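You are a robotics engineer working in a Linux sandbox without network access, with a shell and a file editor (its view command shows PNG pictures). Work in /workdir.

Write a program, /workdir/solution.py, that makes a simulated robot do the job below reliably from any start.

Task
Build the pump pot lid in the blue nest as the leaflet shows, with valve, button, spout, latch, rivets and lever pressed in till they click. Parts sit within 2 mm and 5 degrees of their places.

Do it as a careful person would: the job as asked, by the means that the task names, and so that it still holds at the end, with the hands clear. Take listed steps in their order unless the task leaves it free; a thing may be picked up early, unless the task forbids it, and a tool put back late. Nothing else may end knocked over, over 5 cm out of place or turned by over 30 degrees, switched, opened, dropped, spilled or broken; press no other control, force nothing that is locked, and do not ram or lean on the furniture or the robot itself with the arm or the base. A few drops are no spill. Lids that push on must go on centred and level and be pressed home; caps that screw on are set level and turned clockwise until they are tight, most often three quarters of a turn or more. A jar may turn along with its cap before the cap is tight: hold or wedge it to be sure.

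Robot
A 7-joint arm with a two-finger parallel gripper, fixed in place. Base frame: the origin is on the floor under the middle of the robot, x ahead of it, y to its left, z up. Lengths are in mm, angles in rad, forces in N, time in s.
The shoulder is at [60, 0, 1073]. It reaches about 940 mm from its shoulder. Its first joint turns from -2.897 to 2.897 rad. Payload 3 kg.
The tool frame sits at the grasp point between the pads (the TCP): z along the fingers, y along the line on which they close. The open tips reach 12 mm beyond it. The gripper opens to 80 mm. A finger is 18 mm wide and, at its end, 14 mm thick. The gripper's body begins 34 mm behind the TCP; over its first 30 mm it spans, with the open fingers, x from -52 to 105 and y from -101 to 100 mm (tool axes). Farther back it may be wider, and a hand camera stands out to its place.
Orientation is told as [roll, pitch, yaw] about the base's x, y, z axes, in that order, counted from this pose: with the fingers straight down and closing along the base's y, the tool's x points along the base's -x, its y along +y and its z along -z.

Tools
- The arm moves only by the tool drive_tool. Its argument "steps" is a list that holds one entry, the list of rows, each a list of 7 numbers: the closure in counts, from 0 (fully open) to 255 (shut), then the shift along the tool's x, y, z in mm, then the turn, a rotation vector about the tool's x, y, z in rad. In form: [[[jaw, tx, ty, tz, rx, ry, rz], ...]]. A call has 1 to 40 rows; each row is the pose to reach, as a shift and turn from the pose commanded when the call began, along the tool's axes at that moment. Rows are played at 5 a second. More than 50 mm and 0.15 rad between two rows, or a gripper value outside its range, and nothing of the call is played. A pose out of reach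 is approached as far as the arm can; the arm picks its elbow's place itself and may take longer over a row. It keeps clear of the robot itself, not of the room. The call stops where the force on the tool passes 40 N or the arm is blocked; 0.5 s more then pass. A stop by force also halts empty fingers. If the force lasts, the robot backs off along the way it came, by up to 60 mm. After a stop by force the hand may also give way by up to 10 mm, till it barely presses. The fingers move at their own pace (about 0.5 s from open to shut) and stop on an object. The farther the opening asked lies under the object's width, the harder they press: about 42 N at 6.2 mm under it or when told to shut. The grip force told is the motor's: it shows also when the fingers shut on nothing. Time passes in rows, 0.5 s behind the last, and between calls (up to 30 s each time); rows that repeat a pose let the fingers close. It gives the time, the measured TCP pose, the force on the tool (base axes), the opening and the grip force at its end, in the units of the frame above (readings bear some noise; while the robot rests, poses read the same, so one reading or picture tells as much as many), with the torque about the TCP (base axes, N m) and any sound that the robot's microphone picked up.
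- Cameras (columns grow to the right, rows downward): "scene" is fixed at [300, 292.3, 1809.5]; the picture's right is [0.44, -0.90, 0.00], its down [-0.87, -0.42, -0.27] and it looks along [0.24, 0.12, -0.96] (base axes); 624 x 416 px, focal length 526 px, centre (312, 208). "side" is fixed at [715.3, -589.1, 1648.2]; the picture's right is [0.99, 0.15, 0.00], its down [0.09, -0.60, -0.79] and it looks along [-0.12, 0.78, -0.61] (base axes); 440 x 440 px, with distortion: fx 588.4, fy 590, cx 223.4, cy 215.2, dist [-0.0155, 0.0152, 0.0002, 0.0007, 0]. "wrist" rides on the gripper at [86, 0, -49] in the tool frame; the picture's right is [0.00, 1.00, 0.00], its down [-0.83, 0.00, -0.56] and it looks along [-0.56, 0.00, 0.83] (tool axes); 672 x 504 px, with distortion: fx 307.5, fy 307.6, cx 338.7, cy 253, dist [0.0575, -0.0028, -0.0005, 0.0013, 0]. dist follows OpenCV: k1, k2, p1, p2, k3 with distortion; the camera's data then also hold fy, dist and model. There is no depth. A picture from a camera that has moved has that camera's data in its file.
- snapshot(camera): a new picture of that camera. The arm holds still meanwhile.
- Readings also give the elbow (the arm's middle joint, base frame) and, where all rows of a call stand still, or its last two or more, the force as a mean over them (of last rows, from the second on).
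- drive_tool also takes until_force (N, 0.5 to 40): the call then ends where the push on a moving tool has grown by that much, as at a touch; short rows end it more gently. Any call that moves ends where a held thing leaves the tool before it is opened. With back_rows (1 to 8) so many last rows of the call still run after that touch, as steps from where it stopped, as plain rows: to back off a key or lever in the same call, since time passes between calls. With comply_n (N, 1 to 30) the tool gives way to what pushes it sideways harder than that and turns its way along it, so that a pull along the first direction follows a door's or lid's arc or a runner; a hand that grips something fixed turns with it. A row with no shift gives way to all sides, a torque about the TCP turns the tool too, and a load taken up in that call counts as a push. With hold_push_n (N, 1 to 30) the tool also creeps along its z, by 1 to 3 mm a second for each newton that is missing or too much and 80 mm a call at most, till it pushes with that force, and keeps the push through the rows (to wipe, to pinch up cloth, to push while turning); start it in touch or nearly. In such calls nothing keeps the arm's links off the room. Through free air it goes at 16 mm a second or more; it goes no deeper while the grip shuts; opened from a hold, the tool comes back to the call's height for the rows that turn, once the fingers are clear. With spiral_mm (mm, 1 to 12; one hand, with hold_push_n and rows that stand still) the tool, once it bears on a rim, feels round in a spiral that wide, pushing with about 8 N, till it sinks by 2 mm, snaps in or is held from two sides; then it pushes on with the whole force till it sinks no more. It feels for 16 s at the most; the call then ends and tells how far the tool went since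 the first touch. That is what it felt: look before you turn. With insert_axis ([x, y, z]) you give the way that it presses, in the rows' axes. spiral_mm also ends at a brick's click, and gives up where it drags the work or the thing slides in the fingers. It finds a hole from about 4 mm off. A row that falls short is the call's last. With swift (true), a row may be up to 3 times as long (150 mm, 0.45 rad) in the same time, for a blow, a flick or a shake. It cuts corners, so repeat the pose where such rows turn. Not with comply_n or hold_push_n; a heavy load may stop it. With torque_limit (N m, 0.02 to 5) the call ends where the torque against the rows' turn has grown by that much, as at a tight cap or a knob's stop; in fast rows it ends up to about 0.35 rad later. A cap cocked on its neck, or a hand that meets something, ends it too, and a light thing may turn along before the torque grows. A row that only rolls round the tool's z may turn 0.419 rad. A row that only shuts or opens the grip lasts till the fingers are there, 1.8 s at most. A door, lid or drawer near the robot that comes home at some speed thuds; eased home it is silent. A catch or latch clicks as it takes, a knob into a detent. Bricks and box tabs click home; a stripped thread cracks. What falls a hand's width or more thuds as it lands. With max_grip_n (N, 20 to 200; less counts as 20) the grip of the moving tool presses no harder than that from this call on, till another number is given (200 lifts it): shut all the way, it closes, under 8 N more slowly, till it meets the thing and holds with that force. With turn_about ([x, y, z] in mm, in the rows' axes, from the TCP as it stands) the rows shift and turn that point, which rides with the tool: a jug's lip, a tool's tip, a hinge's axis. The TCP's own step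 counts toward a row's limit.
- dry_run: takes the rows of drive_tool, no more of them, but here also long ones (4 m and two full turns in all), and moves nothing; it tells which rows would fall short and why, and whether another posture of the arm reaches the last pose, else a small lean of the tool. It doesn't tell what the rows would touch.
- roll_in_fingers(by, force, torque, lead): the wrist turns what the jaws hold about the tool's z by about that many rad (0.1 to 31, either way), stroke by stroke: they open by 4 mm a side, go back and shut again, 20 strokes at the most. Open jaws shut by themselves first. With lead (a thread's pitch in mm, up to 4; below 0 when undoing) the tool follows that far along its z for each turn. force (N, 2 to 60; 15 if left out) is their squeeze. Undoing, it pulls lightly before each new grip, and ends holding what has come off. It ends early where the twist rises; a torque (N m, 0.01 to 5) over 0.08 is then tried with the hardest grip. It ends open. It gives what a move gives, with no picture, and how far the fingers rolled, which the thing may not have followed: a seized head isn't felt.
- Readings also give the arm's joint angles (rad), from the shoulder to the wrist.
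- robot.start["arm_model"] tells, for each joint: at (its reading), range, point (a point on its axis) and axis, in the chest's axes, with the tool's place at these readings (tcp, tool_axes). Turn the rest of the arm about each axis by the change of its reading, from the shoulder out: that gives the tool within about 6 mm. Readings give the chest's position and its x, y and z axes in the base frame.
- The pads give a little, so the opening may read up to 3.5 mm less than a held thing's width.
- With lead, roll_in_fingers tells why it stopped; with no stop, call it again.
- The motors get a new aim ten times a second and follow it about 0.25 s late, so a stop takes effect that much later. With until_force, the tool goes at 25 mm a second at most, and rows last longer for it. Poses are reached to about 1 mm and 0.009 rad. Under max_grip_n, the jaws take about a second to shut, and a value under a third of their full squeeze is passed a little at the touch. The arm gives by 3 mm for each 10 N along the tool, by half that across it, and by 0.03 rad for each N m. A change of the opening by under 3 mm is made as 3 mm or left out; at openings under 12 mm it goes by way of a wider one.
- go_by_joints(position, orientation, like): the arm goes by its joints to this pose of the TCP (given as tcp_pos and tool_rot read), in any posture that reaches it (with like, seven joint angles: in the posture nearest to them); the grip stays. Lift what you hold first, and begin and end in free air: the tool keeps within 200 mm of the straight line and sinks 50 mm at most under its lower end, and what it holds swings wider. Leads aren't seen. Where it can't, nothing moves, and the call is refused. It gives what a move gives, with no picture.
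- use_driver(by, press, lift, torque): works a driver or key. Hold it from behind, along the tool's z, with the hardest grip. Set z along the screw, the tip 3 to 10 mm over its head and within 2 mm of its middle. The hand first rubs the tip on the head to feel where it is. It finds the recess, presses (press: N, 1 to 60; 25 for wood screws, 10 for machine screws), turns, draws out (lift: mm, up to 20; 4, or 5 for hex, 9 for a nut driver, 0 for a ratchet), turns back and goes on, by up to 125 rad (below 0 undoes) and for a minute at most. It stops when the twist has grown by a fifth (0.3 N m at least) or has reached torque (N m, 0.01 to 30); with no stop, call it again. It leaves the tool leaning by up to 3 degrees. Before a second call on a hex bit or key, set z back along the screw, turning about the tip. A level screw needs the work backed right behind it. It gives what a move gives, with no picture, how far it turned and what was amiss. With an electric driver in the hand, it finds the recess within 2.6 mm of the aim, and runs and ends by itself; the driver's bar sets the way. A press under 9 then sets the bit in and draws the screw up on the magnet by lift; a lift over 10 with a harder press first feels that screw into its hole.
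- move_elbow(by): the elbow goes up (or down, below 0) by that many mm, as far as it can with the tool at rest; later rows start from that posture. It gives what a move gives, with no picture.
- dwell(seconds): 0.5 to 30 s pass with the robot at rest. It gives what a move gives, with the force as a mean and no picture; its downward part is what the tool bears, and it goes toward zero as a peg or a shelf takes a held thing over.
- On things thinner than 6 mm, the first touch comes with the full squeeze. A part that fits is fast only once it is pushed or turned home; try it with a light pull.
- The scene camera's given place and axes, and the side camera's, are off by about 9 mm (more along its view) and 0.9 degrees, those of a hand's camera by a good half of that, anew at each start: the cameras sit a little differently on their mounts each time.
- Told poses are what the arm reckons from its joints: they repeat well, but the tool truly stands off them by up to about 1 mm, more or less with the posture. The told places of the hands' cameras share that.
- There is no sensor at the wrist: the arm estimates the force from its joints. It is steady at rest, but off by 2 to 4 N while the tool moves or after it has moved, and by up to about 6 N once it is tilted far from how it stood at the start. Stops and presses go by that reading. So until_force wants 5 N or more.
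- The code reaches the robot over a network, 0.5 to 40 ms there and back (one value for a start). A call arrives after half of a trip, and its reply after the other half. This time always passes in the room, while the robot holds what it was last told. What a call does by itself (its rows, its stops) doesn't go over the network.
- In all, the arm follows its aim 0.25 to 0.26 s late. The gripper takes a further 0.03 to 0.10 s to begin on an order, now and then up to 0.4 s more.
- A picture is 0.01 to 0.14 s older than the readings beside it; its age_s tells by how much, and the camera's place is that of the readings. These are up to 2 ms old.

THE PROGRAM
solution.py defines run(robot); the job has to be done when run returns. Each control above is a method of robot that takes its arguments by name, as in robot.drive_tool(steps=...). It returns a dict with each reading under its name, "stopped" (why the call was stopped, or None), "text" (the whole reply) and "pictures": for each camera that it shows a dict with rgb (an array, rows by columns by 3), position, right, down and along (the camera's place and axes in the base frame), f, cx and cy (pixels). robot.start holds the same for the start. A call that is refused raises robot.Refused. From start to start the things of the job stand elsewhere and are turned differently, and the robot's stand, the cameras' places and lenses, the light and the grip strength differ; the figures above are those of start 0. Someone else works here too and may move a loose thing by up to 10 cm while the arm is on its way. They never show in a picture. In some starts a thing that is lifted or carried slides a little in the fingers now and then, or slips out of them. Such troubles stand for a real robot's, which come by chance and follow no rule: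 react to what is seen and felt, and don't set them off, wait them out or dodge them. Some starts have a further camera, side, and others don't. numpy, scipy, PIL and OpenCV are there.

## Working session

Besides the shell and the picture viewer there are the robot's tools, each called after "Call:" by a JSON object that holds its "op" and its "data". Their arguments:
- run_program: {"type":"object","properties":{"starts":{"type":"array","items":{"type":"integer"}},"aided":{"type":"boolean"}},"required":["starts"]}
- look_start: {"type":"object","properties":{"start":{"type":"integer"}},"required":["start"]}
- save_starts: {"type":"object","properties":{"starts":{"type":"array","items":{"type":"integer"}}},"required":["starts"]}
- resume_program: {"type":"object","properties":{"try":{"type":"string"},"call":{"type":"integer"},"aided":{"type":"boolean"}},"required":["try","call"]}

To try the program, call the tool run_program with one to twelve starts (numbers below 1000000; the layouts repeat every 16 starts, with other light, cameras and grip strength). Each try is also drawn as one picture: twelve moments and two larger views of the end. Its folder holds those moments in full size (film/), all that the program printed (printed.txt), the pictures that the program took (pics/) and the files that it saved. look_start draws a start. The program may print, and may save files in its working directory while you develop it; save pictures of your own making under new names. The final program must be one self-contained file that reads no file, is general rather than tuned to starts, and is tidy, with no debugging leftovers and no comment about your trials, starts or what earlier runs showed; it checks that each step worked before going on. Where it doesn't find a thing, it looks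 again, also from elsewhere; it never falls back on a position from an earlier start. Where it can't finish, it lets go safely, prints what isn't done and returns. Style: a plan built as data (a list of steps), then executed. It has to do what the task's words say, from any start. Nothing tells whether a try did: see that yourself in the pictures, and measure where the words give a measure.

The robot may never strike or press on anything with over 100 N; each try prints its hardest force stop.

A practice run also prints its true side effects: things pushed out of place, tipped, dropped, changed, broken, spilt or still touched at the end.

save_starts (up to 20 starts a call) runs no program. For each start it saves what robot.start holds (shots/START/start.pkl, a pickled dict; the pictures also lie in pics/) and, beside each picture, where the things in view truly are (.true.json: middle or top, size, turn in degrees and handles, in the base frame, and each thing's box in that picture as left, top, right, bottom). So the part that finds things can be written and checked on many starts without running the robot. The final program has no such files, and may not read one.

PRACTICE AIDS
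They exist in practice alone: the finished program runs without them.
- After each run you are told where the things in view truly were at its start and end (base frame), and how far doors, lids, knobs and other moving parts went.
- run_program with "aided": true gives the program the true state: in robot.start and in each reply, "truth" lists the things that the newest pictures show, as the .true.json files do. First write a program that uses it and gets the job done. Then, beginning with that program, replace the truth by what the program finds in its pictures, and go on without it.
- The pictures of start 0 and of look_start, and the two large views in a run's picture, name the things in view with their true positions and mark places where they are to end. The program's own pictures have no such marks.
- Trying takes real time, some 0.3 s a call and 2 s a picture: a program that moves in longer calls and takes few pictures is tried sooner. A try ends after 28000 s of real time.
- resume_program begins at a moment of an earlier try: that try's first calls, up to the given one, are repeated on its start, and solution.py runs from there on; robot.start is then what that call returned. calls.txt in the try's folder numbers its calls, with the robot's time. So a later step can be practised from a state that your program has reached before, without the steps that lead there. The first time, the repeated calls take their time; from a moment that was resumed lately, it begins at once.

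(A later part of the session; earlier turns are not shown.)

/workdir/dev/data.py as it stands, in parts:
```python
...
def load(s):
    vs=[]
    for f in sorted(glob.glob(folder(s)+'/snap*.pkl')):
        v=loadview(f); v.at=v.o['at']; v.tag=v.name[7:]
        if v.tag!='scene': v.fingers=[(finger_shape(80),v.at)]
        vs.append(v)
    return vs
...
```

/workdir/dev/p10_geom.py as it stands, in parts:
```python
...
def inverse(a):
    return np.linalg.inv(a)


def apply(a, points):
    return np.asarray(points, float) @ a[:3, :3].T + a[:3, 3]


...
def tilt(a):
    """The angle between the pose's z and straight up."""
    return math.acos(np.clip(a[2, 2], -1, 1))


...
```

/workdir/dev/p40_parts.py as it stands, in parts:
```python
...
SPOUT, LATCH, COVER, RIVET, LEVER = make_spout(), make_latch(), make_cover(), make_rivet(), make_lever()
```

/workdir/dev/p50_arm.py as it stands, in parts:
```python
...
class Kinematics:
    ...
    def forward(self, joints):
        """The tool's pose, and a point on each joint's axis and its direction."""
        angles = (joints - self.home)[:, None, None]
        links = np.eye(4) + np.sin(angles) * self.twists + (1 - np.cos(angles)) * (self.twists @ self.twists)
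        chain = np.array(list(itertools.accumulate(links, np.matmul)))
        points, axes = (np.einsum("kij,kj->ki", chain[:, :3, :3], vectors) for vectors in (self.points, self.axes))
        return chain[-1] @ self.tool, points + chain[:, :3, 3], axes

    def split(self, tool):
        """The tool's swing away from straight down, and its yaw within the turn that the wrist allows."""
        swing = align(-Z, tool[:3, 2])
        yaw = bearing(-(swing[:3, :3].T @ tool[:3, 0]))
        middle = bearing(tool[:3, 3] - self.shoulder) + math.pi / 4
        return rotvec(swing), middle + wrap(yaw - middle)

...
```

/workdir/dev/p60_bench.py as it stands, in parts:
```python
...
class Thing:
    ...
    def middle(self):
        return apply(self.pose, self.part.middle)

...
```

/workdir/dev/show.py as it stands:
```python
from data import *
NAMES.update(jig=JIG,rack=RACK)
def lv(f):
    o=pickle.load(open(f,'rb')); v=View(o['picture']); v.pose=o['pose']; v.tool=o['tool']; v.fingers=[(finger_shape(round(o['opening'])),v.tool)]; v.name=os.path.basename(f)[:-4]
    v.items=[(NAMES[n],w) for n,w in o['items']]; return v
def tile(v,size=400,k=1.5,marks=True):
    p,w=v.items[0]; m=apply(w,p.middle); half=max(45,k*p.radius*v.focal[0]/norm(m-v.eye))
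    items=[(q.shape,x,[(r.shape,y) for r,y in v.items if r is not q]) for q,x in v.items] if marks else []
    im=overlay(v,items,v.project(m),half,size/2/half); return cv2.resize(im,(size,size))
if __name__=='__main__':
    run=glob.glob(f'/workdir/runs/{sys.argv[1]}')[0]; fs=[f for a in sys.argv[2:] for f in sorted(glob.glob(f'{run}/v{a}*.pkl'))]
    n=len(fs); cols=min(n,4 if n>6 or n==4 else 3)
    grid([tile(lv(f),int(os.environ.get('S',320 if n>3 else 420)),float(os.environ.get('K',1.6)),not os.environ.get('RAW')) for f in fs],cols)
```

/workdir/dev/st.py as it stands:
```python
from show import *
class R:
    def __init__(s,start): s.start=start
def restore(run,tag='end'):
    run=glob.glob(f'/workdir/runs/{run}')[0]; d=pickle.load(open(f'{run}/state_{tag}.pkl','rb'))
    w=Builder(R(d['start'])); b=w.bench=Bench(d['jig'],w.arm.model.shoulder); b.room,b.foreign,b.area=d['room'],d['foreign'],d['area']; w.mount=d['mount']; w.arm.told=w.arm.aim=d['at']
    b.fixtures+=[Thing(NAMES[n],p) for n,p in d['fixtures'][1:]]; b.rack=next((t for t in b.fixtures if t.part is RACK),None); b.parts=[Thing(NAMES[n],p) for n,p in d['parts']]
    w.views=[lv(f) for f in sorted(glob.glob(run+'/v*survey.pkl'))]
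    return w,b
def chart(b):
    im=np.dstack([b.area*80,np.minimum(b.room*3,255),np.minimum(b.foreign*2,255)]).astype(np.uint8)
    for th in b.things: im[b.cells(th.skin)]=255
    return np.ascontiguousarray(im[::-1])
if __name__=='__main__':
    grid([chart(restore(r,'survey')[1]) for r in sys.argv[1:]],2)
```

```bash
cd /workdir/runs; cat 015_start10/say.txt | cut -c1-170 | sed -n 120,150p; grep -n "stopped" 015_start10/log.txt | head -12 | cut -c1-220; sed -n 88,125p 015_start10/log.txt | cut -c1-200
```

```text
inspect rivet 92 [0.88] [1.2 -0.4 -0.4] err [-0.9 0.5 0.4]
 move rivet 0.19 w 13 lean -5 -5 short 0.00 ASIDE
 hover 94 0.82 [-.06 .05 .03]
 grip 11.60 13 [0.2 0.6 -.05]
 load 95 0.24 [-0.5 0.4 .08] [-.03 .00 .00] err [-1.1 0.5 -2.1]
 down [0.4 -.01 -1.5] [1.9 0.9 -1.8] []
inspect rivet 96 [0.88] [0.5 -0.5 -.07] err [-0.7 0.4 0.7]
 move rivet 4.88 w 13 lean -30 60 short 7.00 RACK
 hover 98 0.78 [-.02 -0.2 -.15]
 grip 11.40 13 [-.07 -0.8 .10]
TROUBLE the hand was held up on its way
inspect rivet 99 [0.88] [-1.0 1.2 .02] err [-0.6 0.4 0.6]
 move rivet 0.14 w 13 lean -5 -5 short 0.00 ASIDE
 hover 101 0.81 [0.2 -.09 .02]
 grip 11.60 13 [0.5 .07 -0.2]
 load 102 0.76 [-0.3 -0.2 0.4] [-.01 .06 .00] err [-1.0 0.2 0.5]
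 load 103 0.81 [-.00 .03 .05] [-.00 -.00 .00] err [-1.0 0.5 .10]
 down [0.2 0.3 .06] [1.8 0.8 4.3] []
inspect rivet 104 [0.86] [0.8 0.6 -0.4] err [-0.4 0.5 0.4]
 move rivet 0.19 w 13 lean -5 -5 short 0.00 ASIDE
 hover 106 0.82 [.03 0.2 .10]
 grip 11.70 13 [.09 -0.4 -0.2]
 load 107 0.27 [.08 -0.6 -.06] [.02 .06 -.00] err [-0.3 -0.4 -2.4]
 down [0.3 0.7 -1.9] [0.4 0.3 2.5] []
inspect rivet 108 [0.88] [-0.4 1.0 -0.2] err [-0.6 0.9 0.6]
 move rivet 0.18 w 13 lean -5 -5 short 0.00 ASIDE
 hover 110 0.83 [-0.2 -.02 -.02]
 grip 11.60 13 [-.02 0.3 -.14]
 load 111 0.26 [-0.7 0.4 .07] [-.07 .00 .00] err [-0.8 0.4 -2.1]
 down [.04 .01 -1.2] [2.2 -0.2 -1.1] []
inspect rivet 112 [0.88] [.06 -0.8 -0.4] err [-1.1 .10 0.4]
74:143.0 [703.7 384.2 772.7] [1.6, -1.8, -0.8] 39.0 [0.85, 1.11, -0.47, 1.21, 0.53, 0.93, 0.9] ['stopped in row 4: touch']
83:157.0 [703.4 384.2 772.2] [1.0, 0.4, 0.3] 39.0 [0.82, 1.1, -0.42, 1.22, 0.49, 0.92, 0.91] ['stopped in row 4: touch']
92:170.7 [703.7 384.6 772. ] [2.7, -1.4, 1.1] 39.0 [0.8, 1.09, -0.39, 1.21, 0.45, 0.92, 0.93] ['stopped in row 4: touch']
208:347.3 [527.8 367.5 803.8] [-0.9, 2.1, 1.7] 11.4 [1.14, 0.76, -0.25, 1.85, -1.03, 1.1, -0.64] ['stopped in row 4: touch']
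209:353.6 [530.  364.5 794. ] [2.1, 3.1, 2.4] 11.4 [1.14, 0.78, -0.25, 1.85, -1.04, 1.09, -0.63] ['the tool went since the first touch: [2.1, -3.0, -9.9]', 'stopped in row 2: it sank and bears again, or is held from two 
260:434.3 [425.2 405.5 765. ] [2.6, -1.4, 0.3] 11.6 [0.87, 0.56, -0.03, 2.2, 0.68, 0.39, 1.26] ['stopped in row 2: touch']
287:478.0 [589.3 293.4 804.3] [3.7, -1.3, 3.3] 11.6 [0.23, 0.61, 0.13, 2.1, 1.9, 0.81, 0.43] ['stopped in row 5: touch']
288:485.2 [590.9 296.4 793.9] [3.5, 2.2, 1.3] 11.6 [0.22, 0.64, 0.13, 2.08, 1.9, 0.82, 0.42] ['the tool went since the first touch: [1.6, 3.0, -10.3]', 'stopped in row 2: it sank and bears again, or is held from two side
349:582.6 [441.8 387.7 765.5] [3.0, 0.4, 0.9] 11.6 [0.65, 0.55, 0.11, 2.31, -0.09, 0.12, -0.22] ['stopped in row 2: touch']
764:1154.6 [504.1 562.7 835.8] [1.9, 1.4, -0.2] 49.2 [0.93, 0.81, -0.04, 1.48, 0.03, 0.87, 0.98] ['stopped in row 5: touch']
874:1318.2 [438.3 382.  766.4] [3.1, -1.5, 2.4] 11.4 [0.43, 0.65, 0.28, 2.44, -0.11, -0.41, -0.32] ['stopped in row 10: touch']
991:1491.2 [491.5 520.1 839.3] [2.8, -1.5, 2.0] 11.7 [0.07, 1.0, 0.98, 1.69, -0.99, 0.96, 0.46] ['stopped in row 7: touch']
163.2 [707.3 387.4 859. ] [1.6, -0.4, -0.8] 39.0 [0.85, 0.97, -0.47, 1.22, 0.46, 1.06, 1.31] []
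166.4 [702.5 383.7 815. ] [1.6, -0.1, -1.4] 39.0 [0.83, 1.01, -0.42, 1.24, 0.44, 0.98, 0.94] []
167.1 [702.8 383.2 814.8] [1.9, 0.0, -1.8] 39.0 [0.83, 1.01, -0.42, 1.24, 0.44, 0.98, 0.94] []
169.3 [703.3 384.2 773.5] [1.9, -1.6, -0.4] 39.0 [0.81, 1.09, -0.4, 1.2, 0.44, 0.94, 0.94] []
170.7 [703.7 384.6 772. ] [2.7, -1.4, 1.1] 39.0 [0.8, 1.09, -0.39, 1.21, 0.45, 0.92, 0.93] ['stopped in row 4: touch']
171.6 [702.6 383.9 786.4] [3.8, -1.3, 0.7] 39.0 [0.81, 1.06, -0.4, 1.23, 0.44, 0.94, 0.93] []
173.3 [738.  340.1 848.7] [3.3, -1.9, 0.2] 39.0 [0.43, 1.11, -0.18, 0.93, 0.76, 1.37, 1.05] []
174.0 [738.3 339.3 848.7] [3.0, -1.2, 0.6] 39.0 [0.43, 1.11, -0.18, 0.94, 0.76, 1.37, 1.05] []
176.0 [706.4 386.6 858.5] [3.4, 0.3, -1.6] 39.0 [0.83, 0.95, -0.44, 1.24, 0.43, 1.04, 1.31] []
176.7 [706.4 386.4 858.2] [3.3, 0.2, -1.7] 39.0 [0.83, 0.95, -0.44, 1.24, 0.43, 1.04, 1.31] []
180.0 [702.4 383.8 815. ] [2.6, 0.6, -0.8] 39.0 [0.78, 1.0, -0.36, 1.25, 0.37, 0.96, 0.96] []
180.7 [702.3 383.8 815.1] [2.5, 0.4, -1.1] 39.0 [0.78, 1.0, -0.36, 1.25, 0.37, 0.96, 0.96] []
182.9 [703.3 384.  773.8] [2.0, 0.2, 0.9] 39.0 [0.79, 1.08, -0.37, 1.21, 0.41, 0.92, 0.95] []
184.3 [703.5 384.  765.6] [2.3, -0.8, 0.7] 39.0 [0.78, 1.1, -0.36, 1.2, 0.42, 0.92, 0.95] []
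185.2 [703.5 383.9 765.5] [1.9, 1.0, 0.1] 32.5 [0.78, 1.1, -0.36, 1.19, 0.41, 0.93, 0.95] []
186.9 [703.1 384.3 795.9] [1.5, 0.1, -2.1] 32.5 [0.79, 1.04, -0.37, 1.22, 0.4, 0.96, 0.96] []
187.7 [703.8 384.2 827.2] [2.7, -0.9, -1.7] 32.5 [0.8, 0.99, -0.38, 1.24, 0.38, 1.0, 0.96] []
192.2 [469.1 395.3 828.8] [2.1, -1.3, 0.2] 32.5 [0.74, 0.45, 0.03, 2.14, -0.02, 0.56, -0.96] []
193.5 [432.3 396.3 828.2] [3.9, -0.2, -1.8] 32.3 [0.7, 0.4, 0.11, 2.24, -0.08, 0.5, -1.22] []
195.9 [433.4 396.3 780.6] [1.8, -0.1, 1.8] 32.5 [0.71, 0.52, 0.09, 2.22, -0.11, 0.41, -1.2] []
196.6 [433.3 396.2 780.7] [1.8, -0.1, 1.7] 32.5 [0.71, 0.52, 0.09, 2.22, -0.11, 0.41, -1.2] []
197.7 [433.  396.3 772.8] [2.5, -1.7, 0.9] 32.5 [0.74, 0.54, 0.06, 2.22, -0.14, 0.36, -1.17] []
198.7 [434.1 396.7 767.8] [2.5, -0.1, 0.8] 32.5 [0.74, 0.55, 0.06, 2.22, -0.15, 0.35, -1.17] []
199.6 [434.  397.1 765.6] [2.0, -0.6, 3.5] 32.5 [0.74, 0.56, 0.06, 2.21, -0.15, 0.35, -1.17] []
200.5 [433.5 395.7 763.6] [1.7, 0.2, 1.2] 39.4 [0.74, 0.56, 0.06, 2.22, -0.15, 0.35, -1.17] []
202.4 [433.4 396.6 798.7] [2.0, -0.8, -1.0] 39.4 [0.72, 0.47, 0.08, 2.24, -0.14, 0.41, -1.18] []
204.4 [407.6 447.5 848.1] [1.8, -0.2, -0.4] 39.4 [1.18, 0.56, -0.14, 1.88, -0.47, 1.1, -0.69] []
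205.1 [407.7 447.5 848. ] [1.9, -0.2, -0.4] 39.4 [1.18, 0.56, -0.14, 1.88, -0.47, 1.1, -0.69] []
207.0 [431.8 396.8 858.1] [2.2, 0.3, -0.3] 39.4 [0.79, 0.33, 0.02, 2.25, -0.03, 0.57, -1.2] []
207.7 [432.2 396.5 857.8] [2.3, 0.6, 0.0] 39.4 [0.79, 0.33, 0.02, 2.24, -0.03, 0.57, -1.2] []
209.4 [435.9 393.4 817. ] [2.1, -0.4, 0.4] 39.4 [0.34, 0.47, 0.41, 2.26, 0.59, 0.44, -1.92] []
210.2 [436.3 393.  817.1] [2.5, -1.0, -0.1] 39.4 [0.34, 0.47, 0.41, 2.26, 0.59, 0.44, -1.92] []
212.4 [435.7 393.7 775.1] [2.4, -0.3, -0.3] 39.4 [0.36, 0.58, 0.4, 2.22, 0.63, 0.37, -1.99] []
213.7 [435.2 393.4 767.1] [2.0, 0.1, 0.8] 39.4 [0.36, 0.6, 0.4, 2.22, 0.63, 0.35, -2.0] []
214.6 [435.3 393.3 767. ] [1.3, -0.5, -0.1] 32.2 [0.36, 0.6, 0.4, 2.22, 0.63, 0.35, -2.0] []
216.3 [435.7 393.9 796.6] [2.4, -1.0, -2.4] 32.2 [0.35, 0.52, 0.4, 2.24, 0.62, 0.4, -1.96] []
217.3 [436.1 392.5 854. ] [2.6, -0.5, -1.5] 32.2 [0.34, 0.37, 0.41, 2.27, 0.6, 0.52, -1.9] []
221.9 [605.6 293.2 853.9] [0.2, 0.0, -0.8] 32.2 [0.21, 0.8, 0.06, 1.55, 0.78, 1.44, 0.0] []
```

```bash
cd /workdir/runs; cat 015_start14/printed.txt; tail -40 015_start14/say.txt | cut -c1-170; python - <<'E'
import pickle,numpy as np
s=pickle.load(open('/workdir/shots/0/start.pkl','rb'))
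m=s['arm_model']
for k,v in m.items(): print(k,v)
E
```

```text
Trying again, as the latch slipped out.
Trying again, as the valve slipped out.
Stopped, as there is no way to take the valve. Not done: valve, spring, bellows, button, latch, spout, cover, rivet, rivet, rivet, lever.
 grip 11.30 13 [-0.3 -0.9 0.2]
 load 53 0.82 [-0.4 1.4 -0.4] [-.01 .01 -.00] err [-0.4 0.9 0.4]
 base 0.77 [.09 -0.2 -0.2 .00 -.00 .00]
 down [0.6 0.4 7.2] [0.7 1.2 1.2] []
inspect rivet 54 [0.81] [-0.6 0.2 .00] err [-0.6 -0.4 0.3]
inspect rivet 56 [0.86] [-0.4 -0.3 -.03] err [-0.7 -0.8 0.8]
 move rivet 0.46 w 13 lean 5 5 short 0.00 ASIDE
 hover 58 0.83 [.03 .03 .02]
 grip 11.60 13 [0.4 .04 -0.2]
 load 59 0.80 [-.10 -0.3 -0.2] [-.01 .01 .00] err [-0.5 -1.3 0.2]
 down [-0.2 -.04 -.12] [-1.0 -2.1 4.9] []
inspect rivet 60 [0.85] [-1.5 -0.4 .01] err [-1.0 -0.5 0.8]
 move rivet 3.50 w 13 lean 45 -45 short 6.64 RACK
 hover 62 0.86 [0.4 .11 .01]
 grip 11.30 13 [-0.3 -0.3 .04]
 load 63 0.83 [-0.3 .05 .13] [-.01 -.00 .00] err [0.2 0.3 -.10]
 base 0.80 [-0.2 -0.2 -0.3 .00 -.00 .00]
 down [0.3 .07 6.6] [1.8 2.5 .10] []
inspect rivet 64 [0.82] [.11 -.10 .14] err [-0.8 -1.1 0.3]
inspect housing 66 [0.75] [-0.5 .07 -0.5] err [-0.4 -0.2 .10]
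 move housing 0.10 w 3.00 lean 0 0 short 0.00 JIG
 hover 68 0.86 [.10 -0.2 .13]
 grip 2.30 3.00 [0.4 -0.4 -.13]
 load 69 0.72 [-0.3 1.1 -10.7] [.02 -.01 -.00] err [-.10 -0.7 0.3]
 base 0.85 [.05 -0.2 .06 -.00 -.00 .00]
 down [-0.2 .06 0.4] [-0.7 -0.5 4.2] []
 SEATED housing 70 0.80 base 0.90 [-0.7 -1.0 -0.4] tilt 0.12 yaw 0.19 err [-0.5 -0.6 -.10]
inspect valve 72 [0.82] [-0.4 -0.2 -0.4] err [-0.8 -0.7 0.6]
 move valve 0.34 w 18 lean -1 0 short 0.00 HOUSING
 hover 74 0.82 [0.5 0.2 .03]
 grip 16.50 18 [0.4 0.2 -0.6]
TROUBLE the valve slipped out
inspect valve 75 [0.0, None, 0.73] [34.6 -98.6 -26.5] err [-0.7 -0.7 0.4]
inspect valve 77 [0.81] [.15 -.08 0.2] err [-0.5 -0.8 0.6]
 move valve 0.21 w 18 lean -1 0 short 0.00 ASIDE
 hover 79 0.69 [.14 .07 -.07]
 grip 16.50 18 [.01 -0.2 .01]
 load 80 0.59 [-0.2 .10 -.07] [-.01 .00 -.00] err [-0.8 -0.8 -0.4]
 down [0.2 -0.2 -0.3] [-0.3 -2.4 3.4] []
inspect valve 81 [0.81] [0.6 -0.7 0.2] err []
at [0.36512, -0.46112, 0.01536, 2.72481, 0.00942, 0.87947, 0.37804]
range [[-2.86234, 2.86234], [-1.72788, 1.72788], [-2.86234, 2.86234], [0.10472, 3.03687], [-2.86234, 2.86234], [-0.57596, 3.12414], [-3.64774, 2.07694]]
point [[60.0, 0.0, 0.0], [60.0, 0.0, 0.0], [-71.3, -50.2, 283.0], [-2.8, -22.6, 319.7], [321.1, 105.0, 137.9], [321.1, 105.0, 137.9], [402.9, 137.0, 30.7]]
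axis [[0.0, 0.0, 1.0], [-0.3571, 0.9341, 0.0], [-0.4156, -0.1589, 0.8956], [-0.3699, 0.9291, -0.0068], [0.7164, 0.2805, -0.6389], [-0.3642, 0.9313, 0.0005], [-0.0017, -0.0002, -1.0]]
slides [False, False, False, False, False, False, False]
tcp [402.7, 137.0, -69.3]
tool_axes [[-1.0, 0.0053, 0.0017], [0.0053, 1.0, -0.0002], [-0.0017, -0.0002, -1.0]]
```

```bash
cd /workdir/dev; export OMP_NUM_THREADS=1; python show.py 015_start14 075 077 079 080 081 082 && python - <<'E'
import sys; sys.path.insert(0,'/workdir/dev')
from st import *
w,b=restore('015_start14')
for t in b.things: print(t.part.name,t.middle.round(0),apply(inverse(b.jig.pose),t.middle).round(0),round(math.degrees(tilt(t.pose))))
print(w.arm.model.shoulder)
E
```

```text
jig [456. 583. 774.] [ -0. -20.  24.] 0
rack [570. 355. 765.] [ 242. -100.   15.] 0
housing [460. 586. 791.] [  0. -15.  41.] 0
cover [783. 481. 764.] [304. 138.  14.] 0
bellows [532. 733. 770.] [-52. 140.  19.] 1
button [369. 719. 765.] [-157.   15.   15.] 1
lever [559. 391. 783.] [209. -84.  33.] 0
spring [399. 435. 766.] [  64. -165.   16.] 1
spout [618. 301. 773.] [ 314. -105.   23.] 2
latch [594. 353. 784.] [260. -85.  34.] 0
rivet [528. 365. 778.] [ 205. -123.   28.] 0
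rivet [556. 338. 778.] [ 245. -123.   28.] 0
rivet [500. 394. 778.] [ 165. -123.   28.] 0
valve [267. 623. 762.] [-162. -125.   12.] 180
[  60.1    0.  1073.1]
```

View /tmp/a.png

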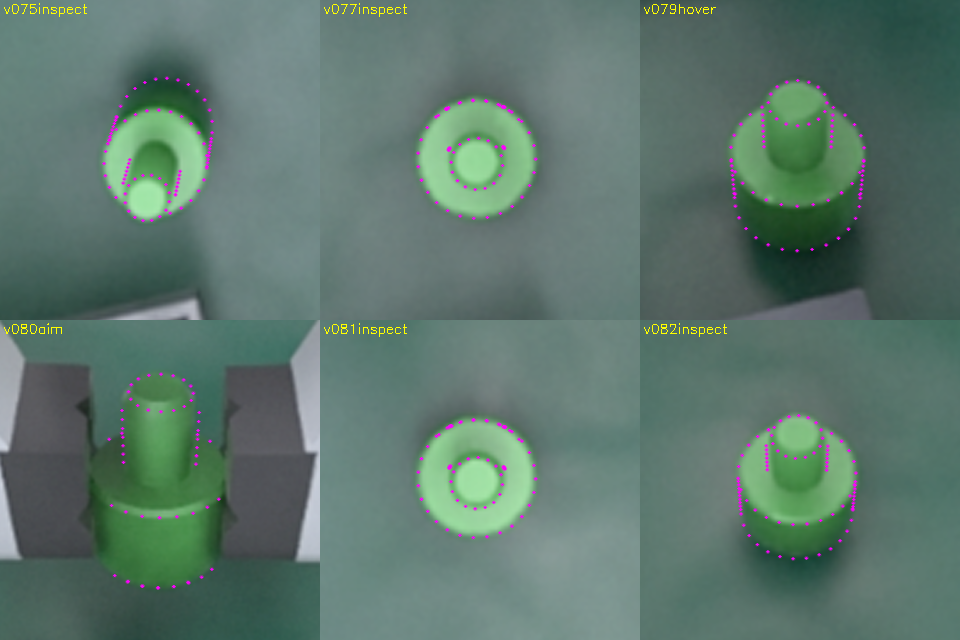

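```bash
cd /workdir/dev; export OMP_NUM_THREADS=1; cat ../runs/016_start11/printed.txt; K=5 S=480 python show.py 015_start10 021 023 029 032; python - <<'E'
import sys; sys.path.insert(0,'/workdir/dev')
from st import *
w,b=restore('015_start10','survey')
for t in b.things: print(t.part.name,t.middle.round(0),apply(inverse(b.jig.pose),t.middle).round(0),round(math.degrees(tilt(t.pose))))
E
sed -n 68,75p ../runs/015_start10/log.txt
```

```text
[ 0.34994 -0.62029 -0.00698  2.63667 -0.00419  1.12539  0.34627]
dt 2.4 maxdj 1.02 dev 50 sink 0 err [ 0.21  0.56 -0.51 -0.01  0.    0.  ] dj [ 0.    0.01  0.   -0.01 -0.    0.01 -0.  ] [] 893
dt 2.1 maxdj 1.0 dev 0 sink 0 err [-0.25 -0.22  0.29  0.    0.   -0.  ] dj [ 0.01 -0.   -0.    0.    0.01  0.   -0.01] [] 893
dt 5.4 maxdj 3.5 dev 31 sink 0 err [-0.25  0.04  0.33 -0.    0.   -0.  ] dj [ 0.01 -0.   -0.01  0.   -0.01 -0.    0.01] [] 922
[0.513, 0.367, -0.024, 2.189, 2.358, 0.546, -2.569]
[0.513, 0.3, -0.014, 2.201, 2.302, 0.501, -2.501]
dt 5.6 maxdj 3.6 dev 54 sink 21 err [-0.29 -0.1  -0.03 -0.    0.   -0.  ] dj [ 0.    0.   -0.   -0.    0.01  0.   -0.01] [] 956
dt 3.3 maxdj 1.8 dev 111 sink 25 err [ 0.35 -0.76 -0.33  0.   -0.    0.  ] dj [ 0.01  0.   -0.02  0.01 -0.04 -0.    0.04] [] 1052
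dt 4.9 maxdj 3.06 dev 96 sink 8 err [-0.46 -0.24  0.07 -0.    0.    0.  ] dj [-0.06 -0.    0.06  0.    0.01  0.   -0.03] [] 912
dt 4.2 maxdj 2.59 dev 114 sink 0 err [-0.05 -0.28 -0.25  0.   -0.   -0.  ] dj [-0.01  0.    0.01  0.   -0.01 -0.    0.  ] [] 935
dt 1.9 maxdj 0.61 dev 28 sink 0 err [ 0.21 -0.44  0.09  0.   -0.    0.  ] dj [ 0.01  0.   -0.01  0.    0.   -0.   -0.  ] [] 893
dt 0.8 maxdj 0.01 dev 0 sink 0 err [ 0.38  0.17 -0.47 -0.   -0.   -0.  ] dj [ 0.01  0.   -0.01 -0.    0.    0.    0.  ] [] 887
dt 1.4 maxdj 0.34 dev 6 sink 0 err [ 0.49 -0.3  21.84 -0.01  0.01  0.  ] dj [-0.01 -0.05  0.    0.   -0.    0.06  0.  ] ['stopped: the force on the tool passed its limit at 40 N (the readings are from after the stop)'] 741
dt 0.8 maxdj 0.41 dev 12 sink 0 err [ 204.05 -131.02   21.94   -0.02    0.01   -0.4 ] dj [-0.4  -0.05  0.    0.01 -0.01  0.06  0.  ] ['stopped: the force on the tool passed its limit at 40 N (the readings are from after the stop)'] 741
t: 34.4
tcp_pos: [487.2, 443.1, 762.6]
tool_rot: [0.0, 0.026, 0.803]
wrist_force: [-0.2, 0.4, 0.1]
wrist_torque: [-0.01, 0.18, 0.26]
gripper_width: 80.0
gripper_force: 0.1
joint angles: [0.798, 0.703, 0.005, 1.908, -0.007, 0.557, 0.005]
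elbow: [245.9, 192.1, 1261.1]
chest position: [-0.0, 0.0, 1073.0]
chest axes: [[1.0, 0.0, 0.0], [0.0, 1.0, 0.0001], [0.0, -0.0001, 1.0]]
stops so far: 2, the hardest at 40 N
stopped: the force on the tool passed its limit at 40 N (the readings are from after the stop); the commanded pose is now the measured one
jig [491. 548. 774.] [  0. -20.  24.] 0
rack [605. 321. 765.] [ 242. -100.   15.] 0
cover [596. 480. 764.] [123.   6.  14.] 0
housing [352. 730. 780.] [-227.   10.   29.] 0
bellows [310. 609. 770.] [-170. -105.   20.] 0
button [604. 630. 765.] [ 22. 118.  15.] 0
latch [671. 562. 758.] [118. 117.   7.] 90
lever [594. 356. 783.] [209. -83.  33.] 0
valve [564. 388. 782.] [165. -82.  32.] 0
spring [143. 707. 767.] [-358. -154.   17.] 1
spout [714. 377. 761.] [279.  16.  11.] 90
rivet [679. 622. 757.] [ 81. 165.   7.] 90
rivet [455. 624. 757.] [-79.   8.   7.] 90
rivet [449. 336. 757.] [ 121. -200.    7.] 90
126.8 [725.6 380.8 858.5] [2.3, -0.5, -2.0] 56.1 [0.39, 0.96, 0.19, 1.15, -0.18, 1.03, -2.92] []
127.6 [725.5 381.1 858.2] [2.1, -0.7, -1.9] 56.1 [0.39, 0.96, 0.19, 1.16, -0.18, 1.03, -2.92] []
135.0 [712.1 383.3 834.5] [1.7, -0.4, 1.2] 39.0 [0.66, 0.96, -0.19, 1.22, 0.19, 0.98, -0.72] []
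138.5 [704.1 383.8 814.4] [2.4, -1.5, 0.1] 39.0 [0.86, 1.03, -0.47, 1.24, 0.48, 0.98, 0.92] []
139.2 [704.3 383.7 814.7] [2.2, -1.6, 0.0] 39.0 [0.86, 1.03, -0.47, 1.24, 0.48, 0.98, 0.91] []
141.4 [703.2 383.1 773.9] [1.8, -2.0, 0.6] 39.0 [0.86, 1.1, -0.47, 1.22, 0.52, 0.94, 0.9] []
143.0 [703.7 384.2 772.7] [1.6, -1.8, -0.8] 39.0 [0.85, 1.11, -0.47, 1.21, 0.53, 0.93, 0.9] ['stopped in row 4: touch']
143.8 [702.4 383.2 786.4] [0.3, 0.6, -0.6] 39.0 [0.86, 1.08, -0.48, 1.22, 0.51, 0.96, 0.9] []
```

View /tmp/a.png

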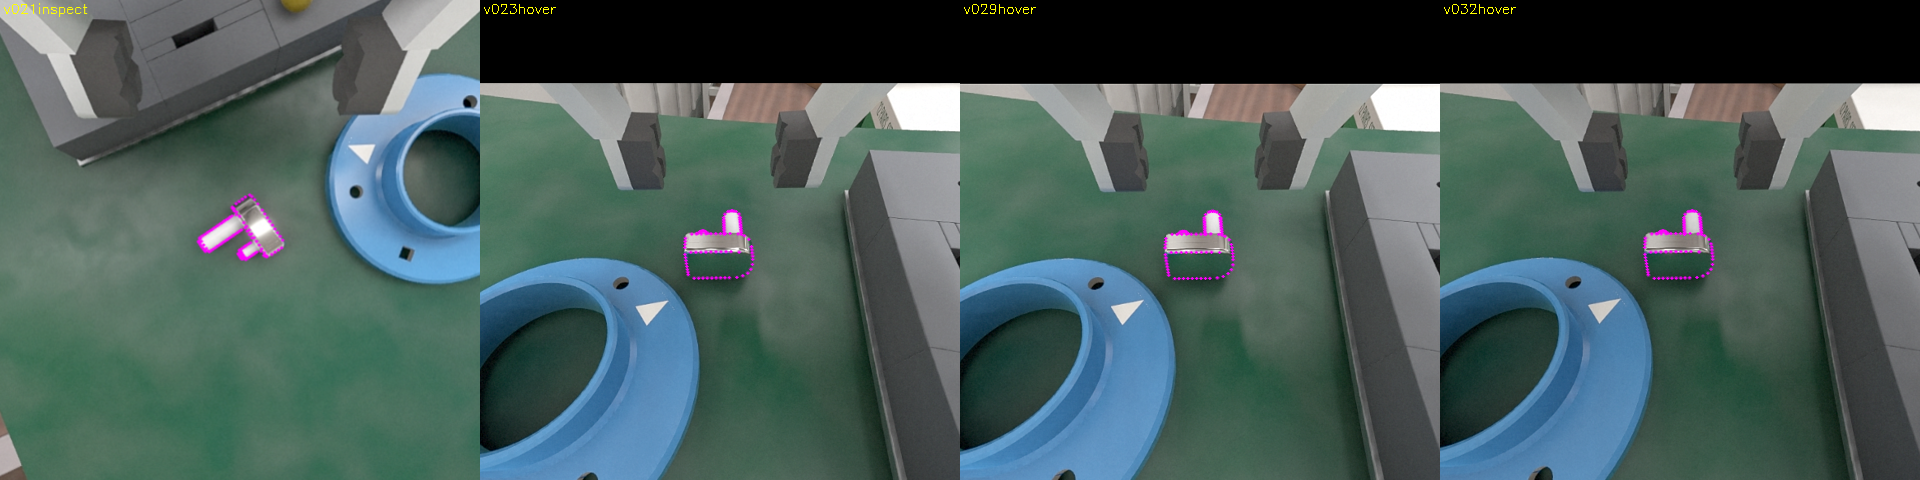

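```bash
cd /workdir/dev; export OMP_NUM_THREADS=1; grep -n "cover" ../runs/015_start10/say.txt; python - <<'E'
import sys; sys.path.insert(0,'/workdir/dev')
from st import *
w,b=restore('015_start10','prepared')
for t in b.things:
    if t.part is COVER: print(t.part.name,t.middle.round(0))
E
grep -c . ../runs/015_start10/log.txt; grep -n "reach" ../runs/015_start10/log.txt | grep -v "row 1'" | cut -c1-260 | head -20;  grep -n "40 N" ../runs/015_start*/log.txt | cut -c1-260
```

```text
2:inspect cover 9 [0.82] [-.01 0.2 0.2] err [-0.8 0.8 0.6]
3: move cover 0.05 w 58.80 lean 0 0 short 0.00 ASIDE
8:inspect cover 13 [0.79] [.08 -1.1 -.02] err [-0.6 0.5 0.5]
263:inspect cover 187 [0.01, 0.1, 0.85] [50.4 6.6 -0.3] err [-0.2 .00 0.2]
264:inspect cover 189 [0.81] [-0.3 -.08 0.2] err [-0.5 -.10 0.3]
265: move cover 0.10 w 58.80 lean 5 5 short 0.00 HOUSING
271: SEATED cover 193 0.71 base 0.55 [-0.3 -0.3 .08] tilt 0.18 yaw -0.07 err [-0.4 .00 0.4]
cover [646. 463. 764.]
1027
327:550.2 [495.  357.2 835.4] [3.2, -0.2, -0.1] 11.4 [1.17, 0.58, -0.44, 2.48, 0.0, -0.57, -1.34] ['out of reach, approached as far as the arm can: row 12 (row 12: joint 6 at its end (1 is at the shoulder); short by 6.0 mm and 0.122 rad)']
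421:679.3 [499.5 354.9 836. ] [2.5, 0.6, 0.5] 11.4 [1.2, 0.6, -0.49, 2.48, -0.02, -0.57, -1.37] ['out of reach, approached as far as the arm can: row 12 (row 12: joint 6 at its end (1 is at the shoulder); short by 7.0 mm and 0.14 rad)']
519:814.0 [497.2 356.2 836.4] [1.4, 0.1, 1.2] 11.4 [1.19, 0.58, -0.48, 2.48, -0.04, -0.56, -1.31] ['out of reach, approached as far as the arm can: row 11 (row 11: joint 6 at its end (1 is at the shoulder); short by 3.0 mm and 0.07 rad)']
871:1311.2 [496.  356.7 835.6] [2.7, 1.5, 0.9] 11.4 [1.15, 0.58, -0.43, 2.48, -0.0, -0.58, -1.36] ['out of reach, approached as far as the arm can: row 11 (row 11: joint 6 at its end (1 is at the shoulder); short by 3.0 mm and 0.07 rad)']
../runs/015_start2/log.txt:168:308.8 [473.3 346.9 765.3] [0.4, -0.2, 0.7] 18.4 [0.15, 0.7, 0.29, 2.19, -1.45, -0.13, 0.63] ['stopped in row 4: the force on the tool passed its limit at 40 N (the readings are from after the stop)']
```

```bash
cd /workdir/dev; export OMP_NUM_THREADS=1; cat > k3.py <<'E'
from st import *
import re,ast
w,b=restore('015_start2'); m=w.arm.model
def sig(j):
    T,p,a=m.forward(np.array(j)); J=np.c_[np.cross(a,T[:3,3]-p)/300,a].T
    return np.linalg.svd(J,compute_uv=False)[-1], np.linalg.svd(J[:,[0,1,3,4,5,6]],compute_uv=False)[-1]
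rows=[]
for r in glob.glob('/workdir/runs/015_start*/log.txt'):
    for l in open(r):
        j=ast.literal_eval(re.findall(r'\[[^\]]*\]',l)[2]); f=ast.literal_eval(re.findall(r'\[[^\]]*\]',l)[1]); rows.append((*sig(j),j,r[-16:-8],l.split()[0],f))
s=np.array([r[0] for r in rows]); print(np.percentile(s,[0,.1,1,5,25,50,75,100]).round(3))
for r in sorted(rows,key=lambda r:r[0])[:25]: print(round(r[0],3),round(r[1],3),*r[2:])
for j5 in (0,.5,1,1.3,1.57,1.9,2.3):
    print(j5,[round(sig([0.15,.7,0,2.19,j5,j6,0])[0],2) for j6 in (-.5,-.3,-.1,0,.1,.3,.5,.8,1.2)])
E
python k3.py; sed -n 164,172p ../runs/015_start2/log.txt | cut -c1-150
```

```text
[0.047 0.073 0.127 0.182 0.292 0.35  0.412 0.562]
0.047 0.032 [0.15, 0.7, 0.29, 2.19, -1.45, -0.13, 0.63] 5_start2 308.8 [0.4, -0.2, 0.7]
0.047 0.032 [0.15, 0.7, 0.29, 2.19, -1.45, -0.13, 0.63] 5_start2 309.7 [0.4, 0.0, 0.4]
0.066 0.032 [0.13, 0.67, 0.32, 2.23, -1.34, -0.12, 0.52] 5_start2 307.2 [-0.9, -1.3, 1.0]
0.068 0.064 [0.44, 0.44, -0.16, 2.08, -1.77, -0.06, -1.33] _start10 1207.1 [2.6, -0.1, 0.5]
0.08 0.072 [0.41, 0.48, -0.12, 2.05, -1.86, -0.04, -1.23] _start10 1208.3 [2.6, -0.6, 1.5]
0.08 0.072 [0.41, 0.48, -0.12, 2.05, -1.86, -0.04, -1.23] _start10 1209.0 [2.8, -0.9, 1.3]
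0.102 0.064 [-0.04, 0.65, 0.5, 2.28, -1.28, -0.03, 0.42] 5_start2 311.5 [-1.2, -0.8, 0.2]
0.104 0.103 [1.0, 1.29, 0.78, 0.71, -0.79, 1.94, -0.04] 5_start4 550.3 [-0.4, -1.5, 1.0]
0.104 0.103 [1.0, 1.29, 0.78, 0.71, -0.79, 1.94, -0.04] 5_start4 551.0 [-0.4, -1.6, 1.0]
0.109 0.102 [0.88, 0.07, -0.44, 2.42, -0.47, 0.07, -2.57] 5_start4 22.7 [-0.3, -0.7, -1.8]
0.109 0.102 [0.88, 0.07, -0.44, 2.42, -0.48, 0.07, -2.56] 5_start4 23.4 [-0.1, -0.9, -1.5]
0.112 0.11 [0.71, 1.23, 0.68, 0.72, -0.97, 1.87, -0.57] 5_start2 959.9 [0.0, 0.3, -1.0]
0.112 0.11 [0.71, 1.23, 0.68, 0.72, -0.97, 1.87, -0.57] 5_start2 960.6 [-0.1, 0.5, -1.1]
0.117 0.092 [0.73, 0.44, 0.01, 2.08, -1.17, 0.02, -1.95] 5_start2 15.6 [-2.1, -0.9, 1.2]
0.117 0.117 [0.16, 1.25, 0.81, 0.74, -0.78, 1.35, -1.02] 5_start2 725.6 [0.7, 1.5, -0.5]
0.117 0.091 [0.72, 0.44, 0.01, 2.09, -1.16, 0.02, -1.96] 5_start2 16.4 [-1.9, -0.7, 1.5]
0.117 0.117 [0.17, 1.26, 0.81, 0.74, -0.79, 1.36, -1.02] 5_start2 724.8 [1.1, 1.0, 0.4]
0.119 0.118 [0.54, 1.11, 0.71, 0.77, -0.58, 1.72, 0.18] 5_start2 842.2 [0.1, 0.4, -1.4]
0.12 0.12 [0.42, 1.16, 0.44, 0.77, -0.41, 1.28, -0.81] _start12 883.0 [0.5, 2.2, 1.0]
0.12 0.12 [0.42, 1.16, 0.44, 0.77, -0.41, 1.28, -0.81] _start12 883.7 [0.1, 1.3, 1.7]
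0.121 0.121 [1.0, 1.14, -0.18, 0.78, -0.35, 1.56, -0.96] _start10 54.3 [0.8, 1.7, -1.5]
0.122 0.041 [1.56, 0.35, -0.87, 2.46, -0.88, -0.26, -2.09] 5_start4 16.2 [-2.3, -1.9, -0.3]
0.122 0.041 [1.56, 0.35, -0.87, 2.46, -0.88, -0.26, -2.09] 5_start4 17.7 [-2.2, -2.0, -0.2]
0.122 0.112 [1.29, 0.11, -0.18, 2.36, -0.51, 0.09, -2.54] 5_start4 19.6 [-2.4, -1.9, -0.3]
0.122 0.112 [1.29, 0.11, -0.18, 2.36, -0.51, 0.09, -2.54] 5_start4 20.3 [-2.5, -1.0, -0.3]
0 [np.float64(0.29), np.float64(0.28), np.float64(0.29), np.float64(0.31), np.float64(0.34), np.float64(0.41), np.float64(0.49), np.float64(0.48), np.float64(0.49)]
0.5 [np.float64(0.25), np.float64(0.22), np.float64(0.24), np.float64(0.25), np.float64(0.28), np.float64(0.34), np.float64(0.4), np.float64(0.47), np.float64(0.5)]
1 [np.float64(0.16), np.float64(0.12), np.float64(0.14), np.float64(0.16), np.float64(0.19), np.float64(0.26), np.float64(0.33), np.float64(0.43), np.float64(0.51)]
1.3 [np.float64(0.12), np.float64(0.06), np.float64(0.08), np.float64(0.11), np.float64(0.15), np.float64(0.23), np.float64(0.31), np.float64(0.42), np.float64(0.51)]
1.57 [np.float64(0.12), np.float64(0.04), np.float64(0.05), np.float64(0.09), np.float64(0.13), np.float64(0.21), np.float64(0.29), np.float64(0.41), np.float64(0.52)]
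1.9 [np.float64(0.16), np.float64(0.09), np.float64(0.08), np.float64(0.1), np.float64(0.14), np.float64(0.21), np.float64(0.29), np.float64(0.4), np.float64(0.53)]
2.3 [np.float64(0.24), np.float64(0.18), np.float64(0.16), np.float64(0.16), np.float64(0.18), np.float64(0.24), np.float64(0.31), np.float64(0.41), np.float64(0.54)]
301.6 [480.3 352.2 842.7] [-0.8, 1.0, 0.4] 21.4 [-0.27, 0.66, 0.96, 2.17, -0.83, 0.75, -0.35] []
304.2 [474.7 347.5 815.9] [-2.3, -0.4, 2.0] 18.4 [-0.14, 0.61, 0.61, 2.32, -1.17, 0.02, 0.3] []
304.9 [474.5 347.9 815.7] [-2.3, -0.4, 1.5] 18.4 [-0.15, 0.61, 0.61, 2.32, -1.17, 0.02, 0.3] []
307.2 [473.9 347.5 773.9] [-0.9, -1.3, 1.0] 18.4 [0.13, 0.67, 0.32, 2.23, -1.34, -0.12, 0.52] []
308.8 [473.3 346.9 765.3] [0.4, -0.2, 0.7] 18.4 [0.15, 0.7, 0.29, 2.19, -1.45, -0.13, 0.63] ['stopped in row 4: the force on the tool passed its limit
309.7 [473.3 346.9 765.3] [0.4, 0.0, 0.4] 11.6 [0.15, 0.7, 0.29, 2.19, -1.45, -0.13, 0.63] []
311.5 [473.9 347.  795.4] [-1.2, -0.8, 0.2] 11.6 [-0.04, 0.65, 0.5, 2.28, -1.28, -0.03, 0.42] []
312.2 [473.1 346.9 824. ] [-0.5, -0.1, -0.5] 11.6 [-0.19, 0.6, 0.66, 2.34, -1.15, 0.04, 0.29] []
316.0 [565.7 330.3 825. ] [-1.8, -0.5, 0.7] 11.6 [0.5, 0.76, 0.4, 1.86, -1.48, 1.44, -0.57] []
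```

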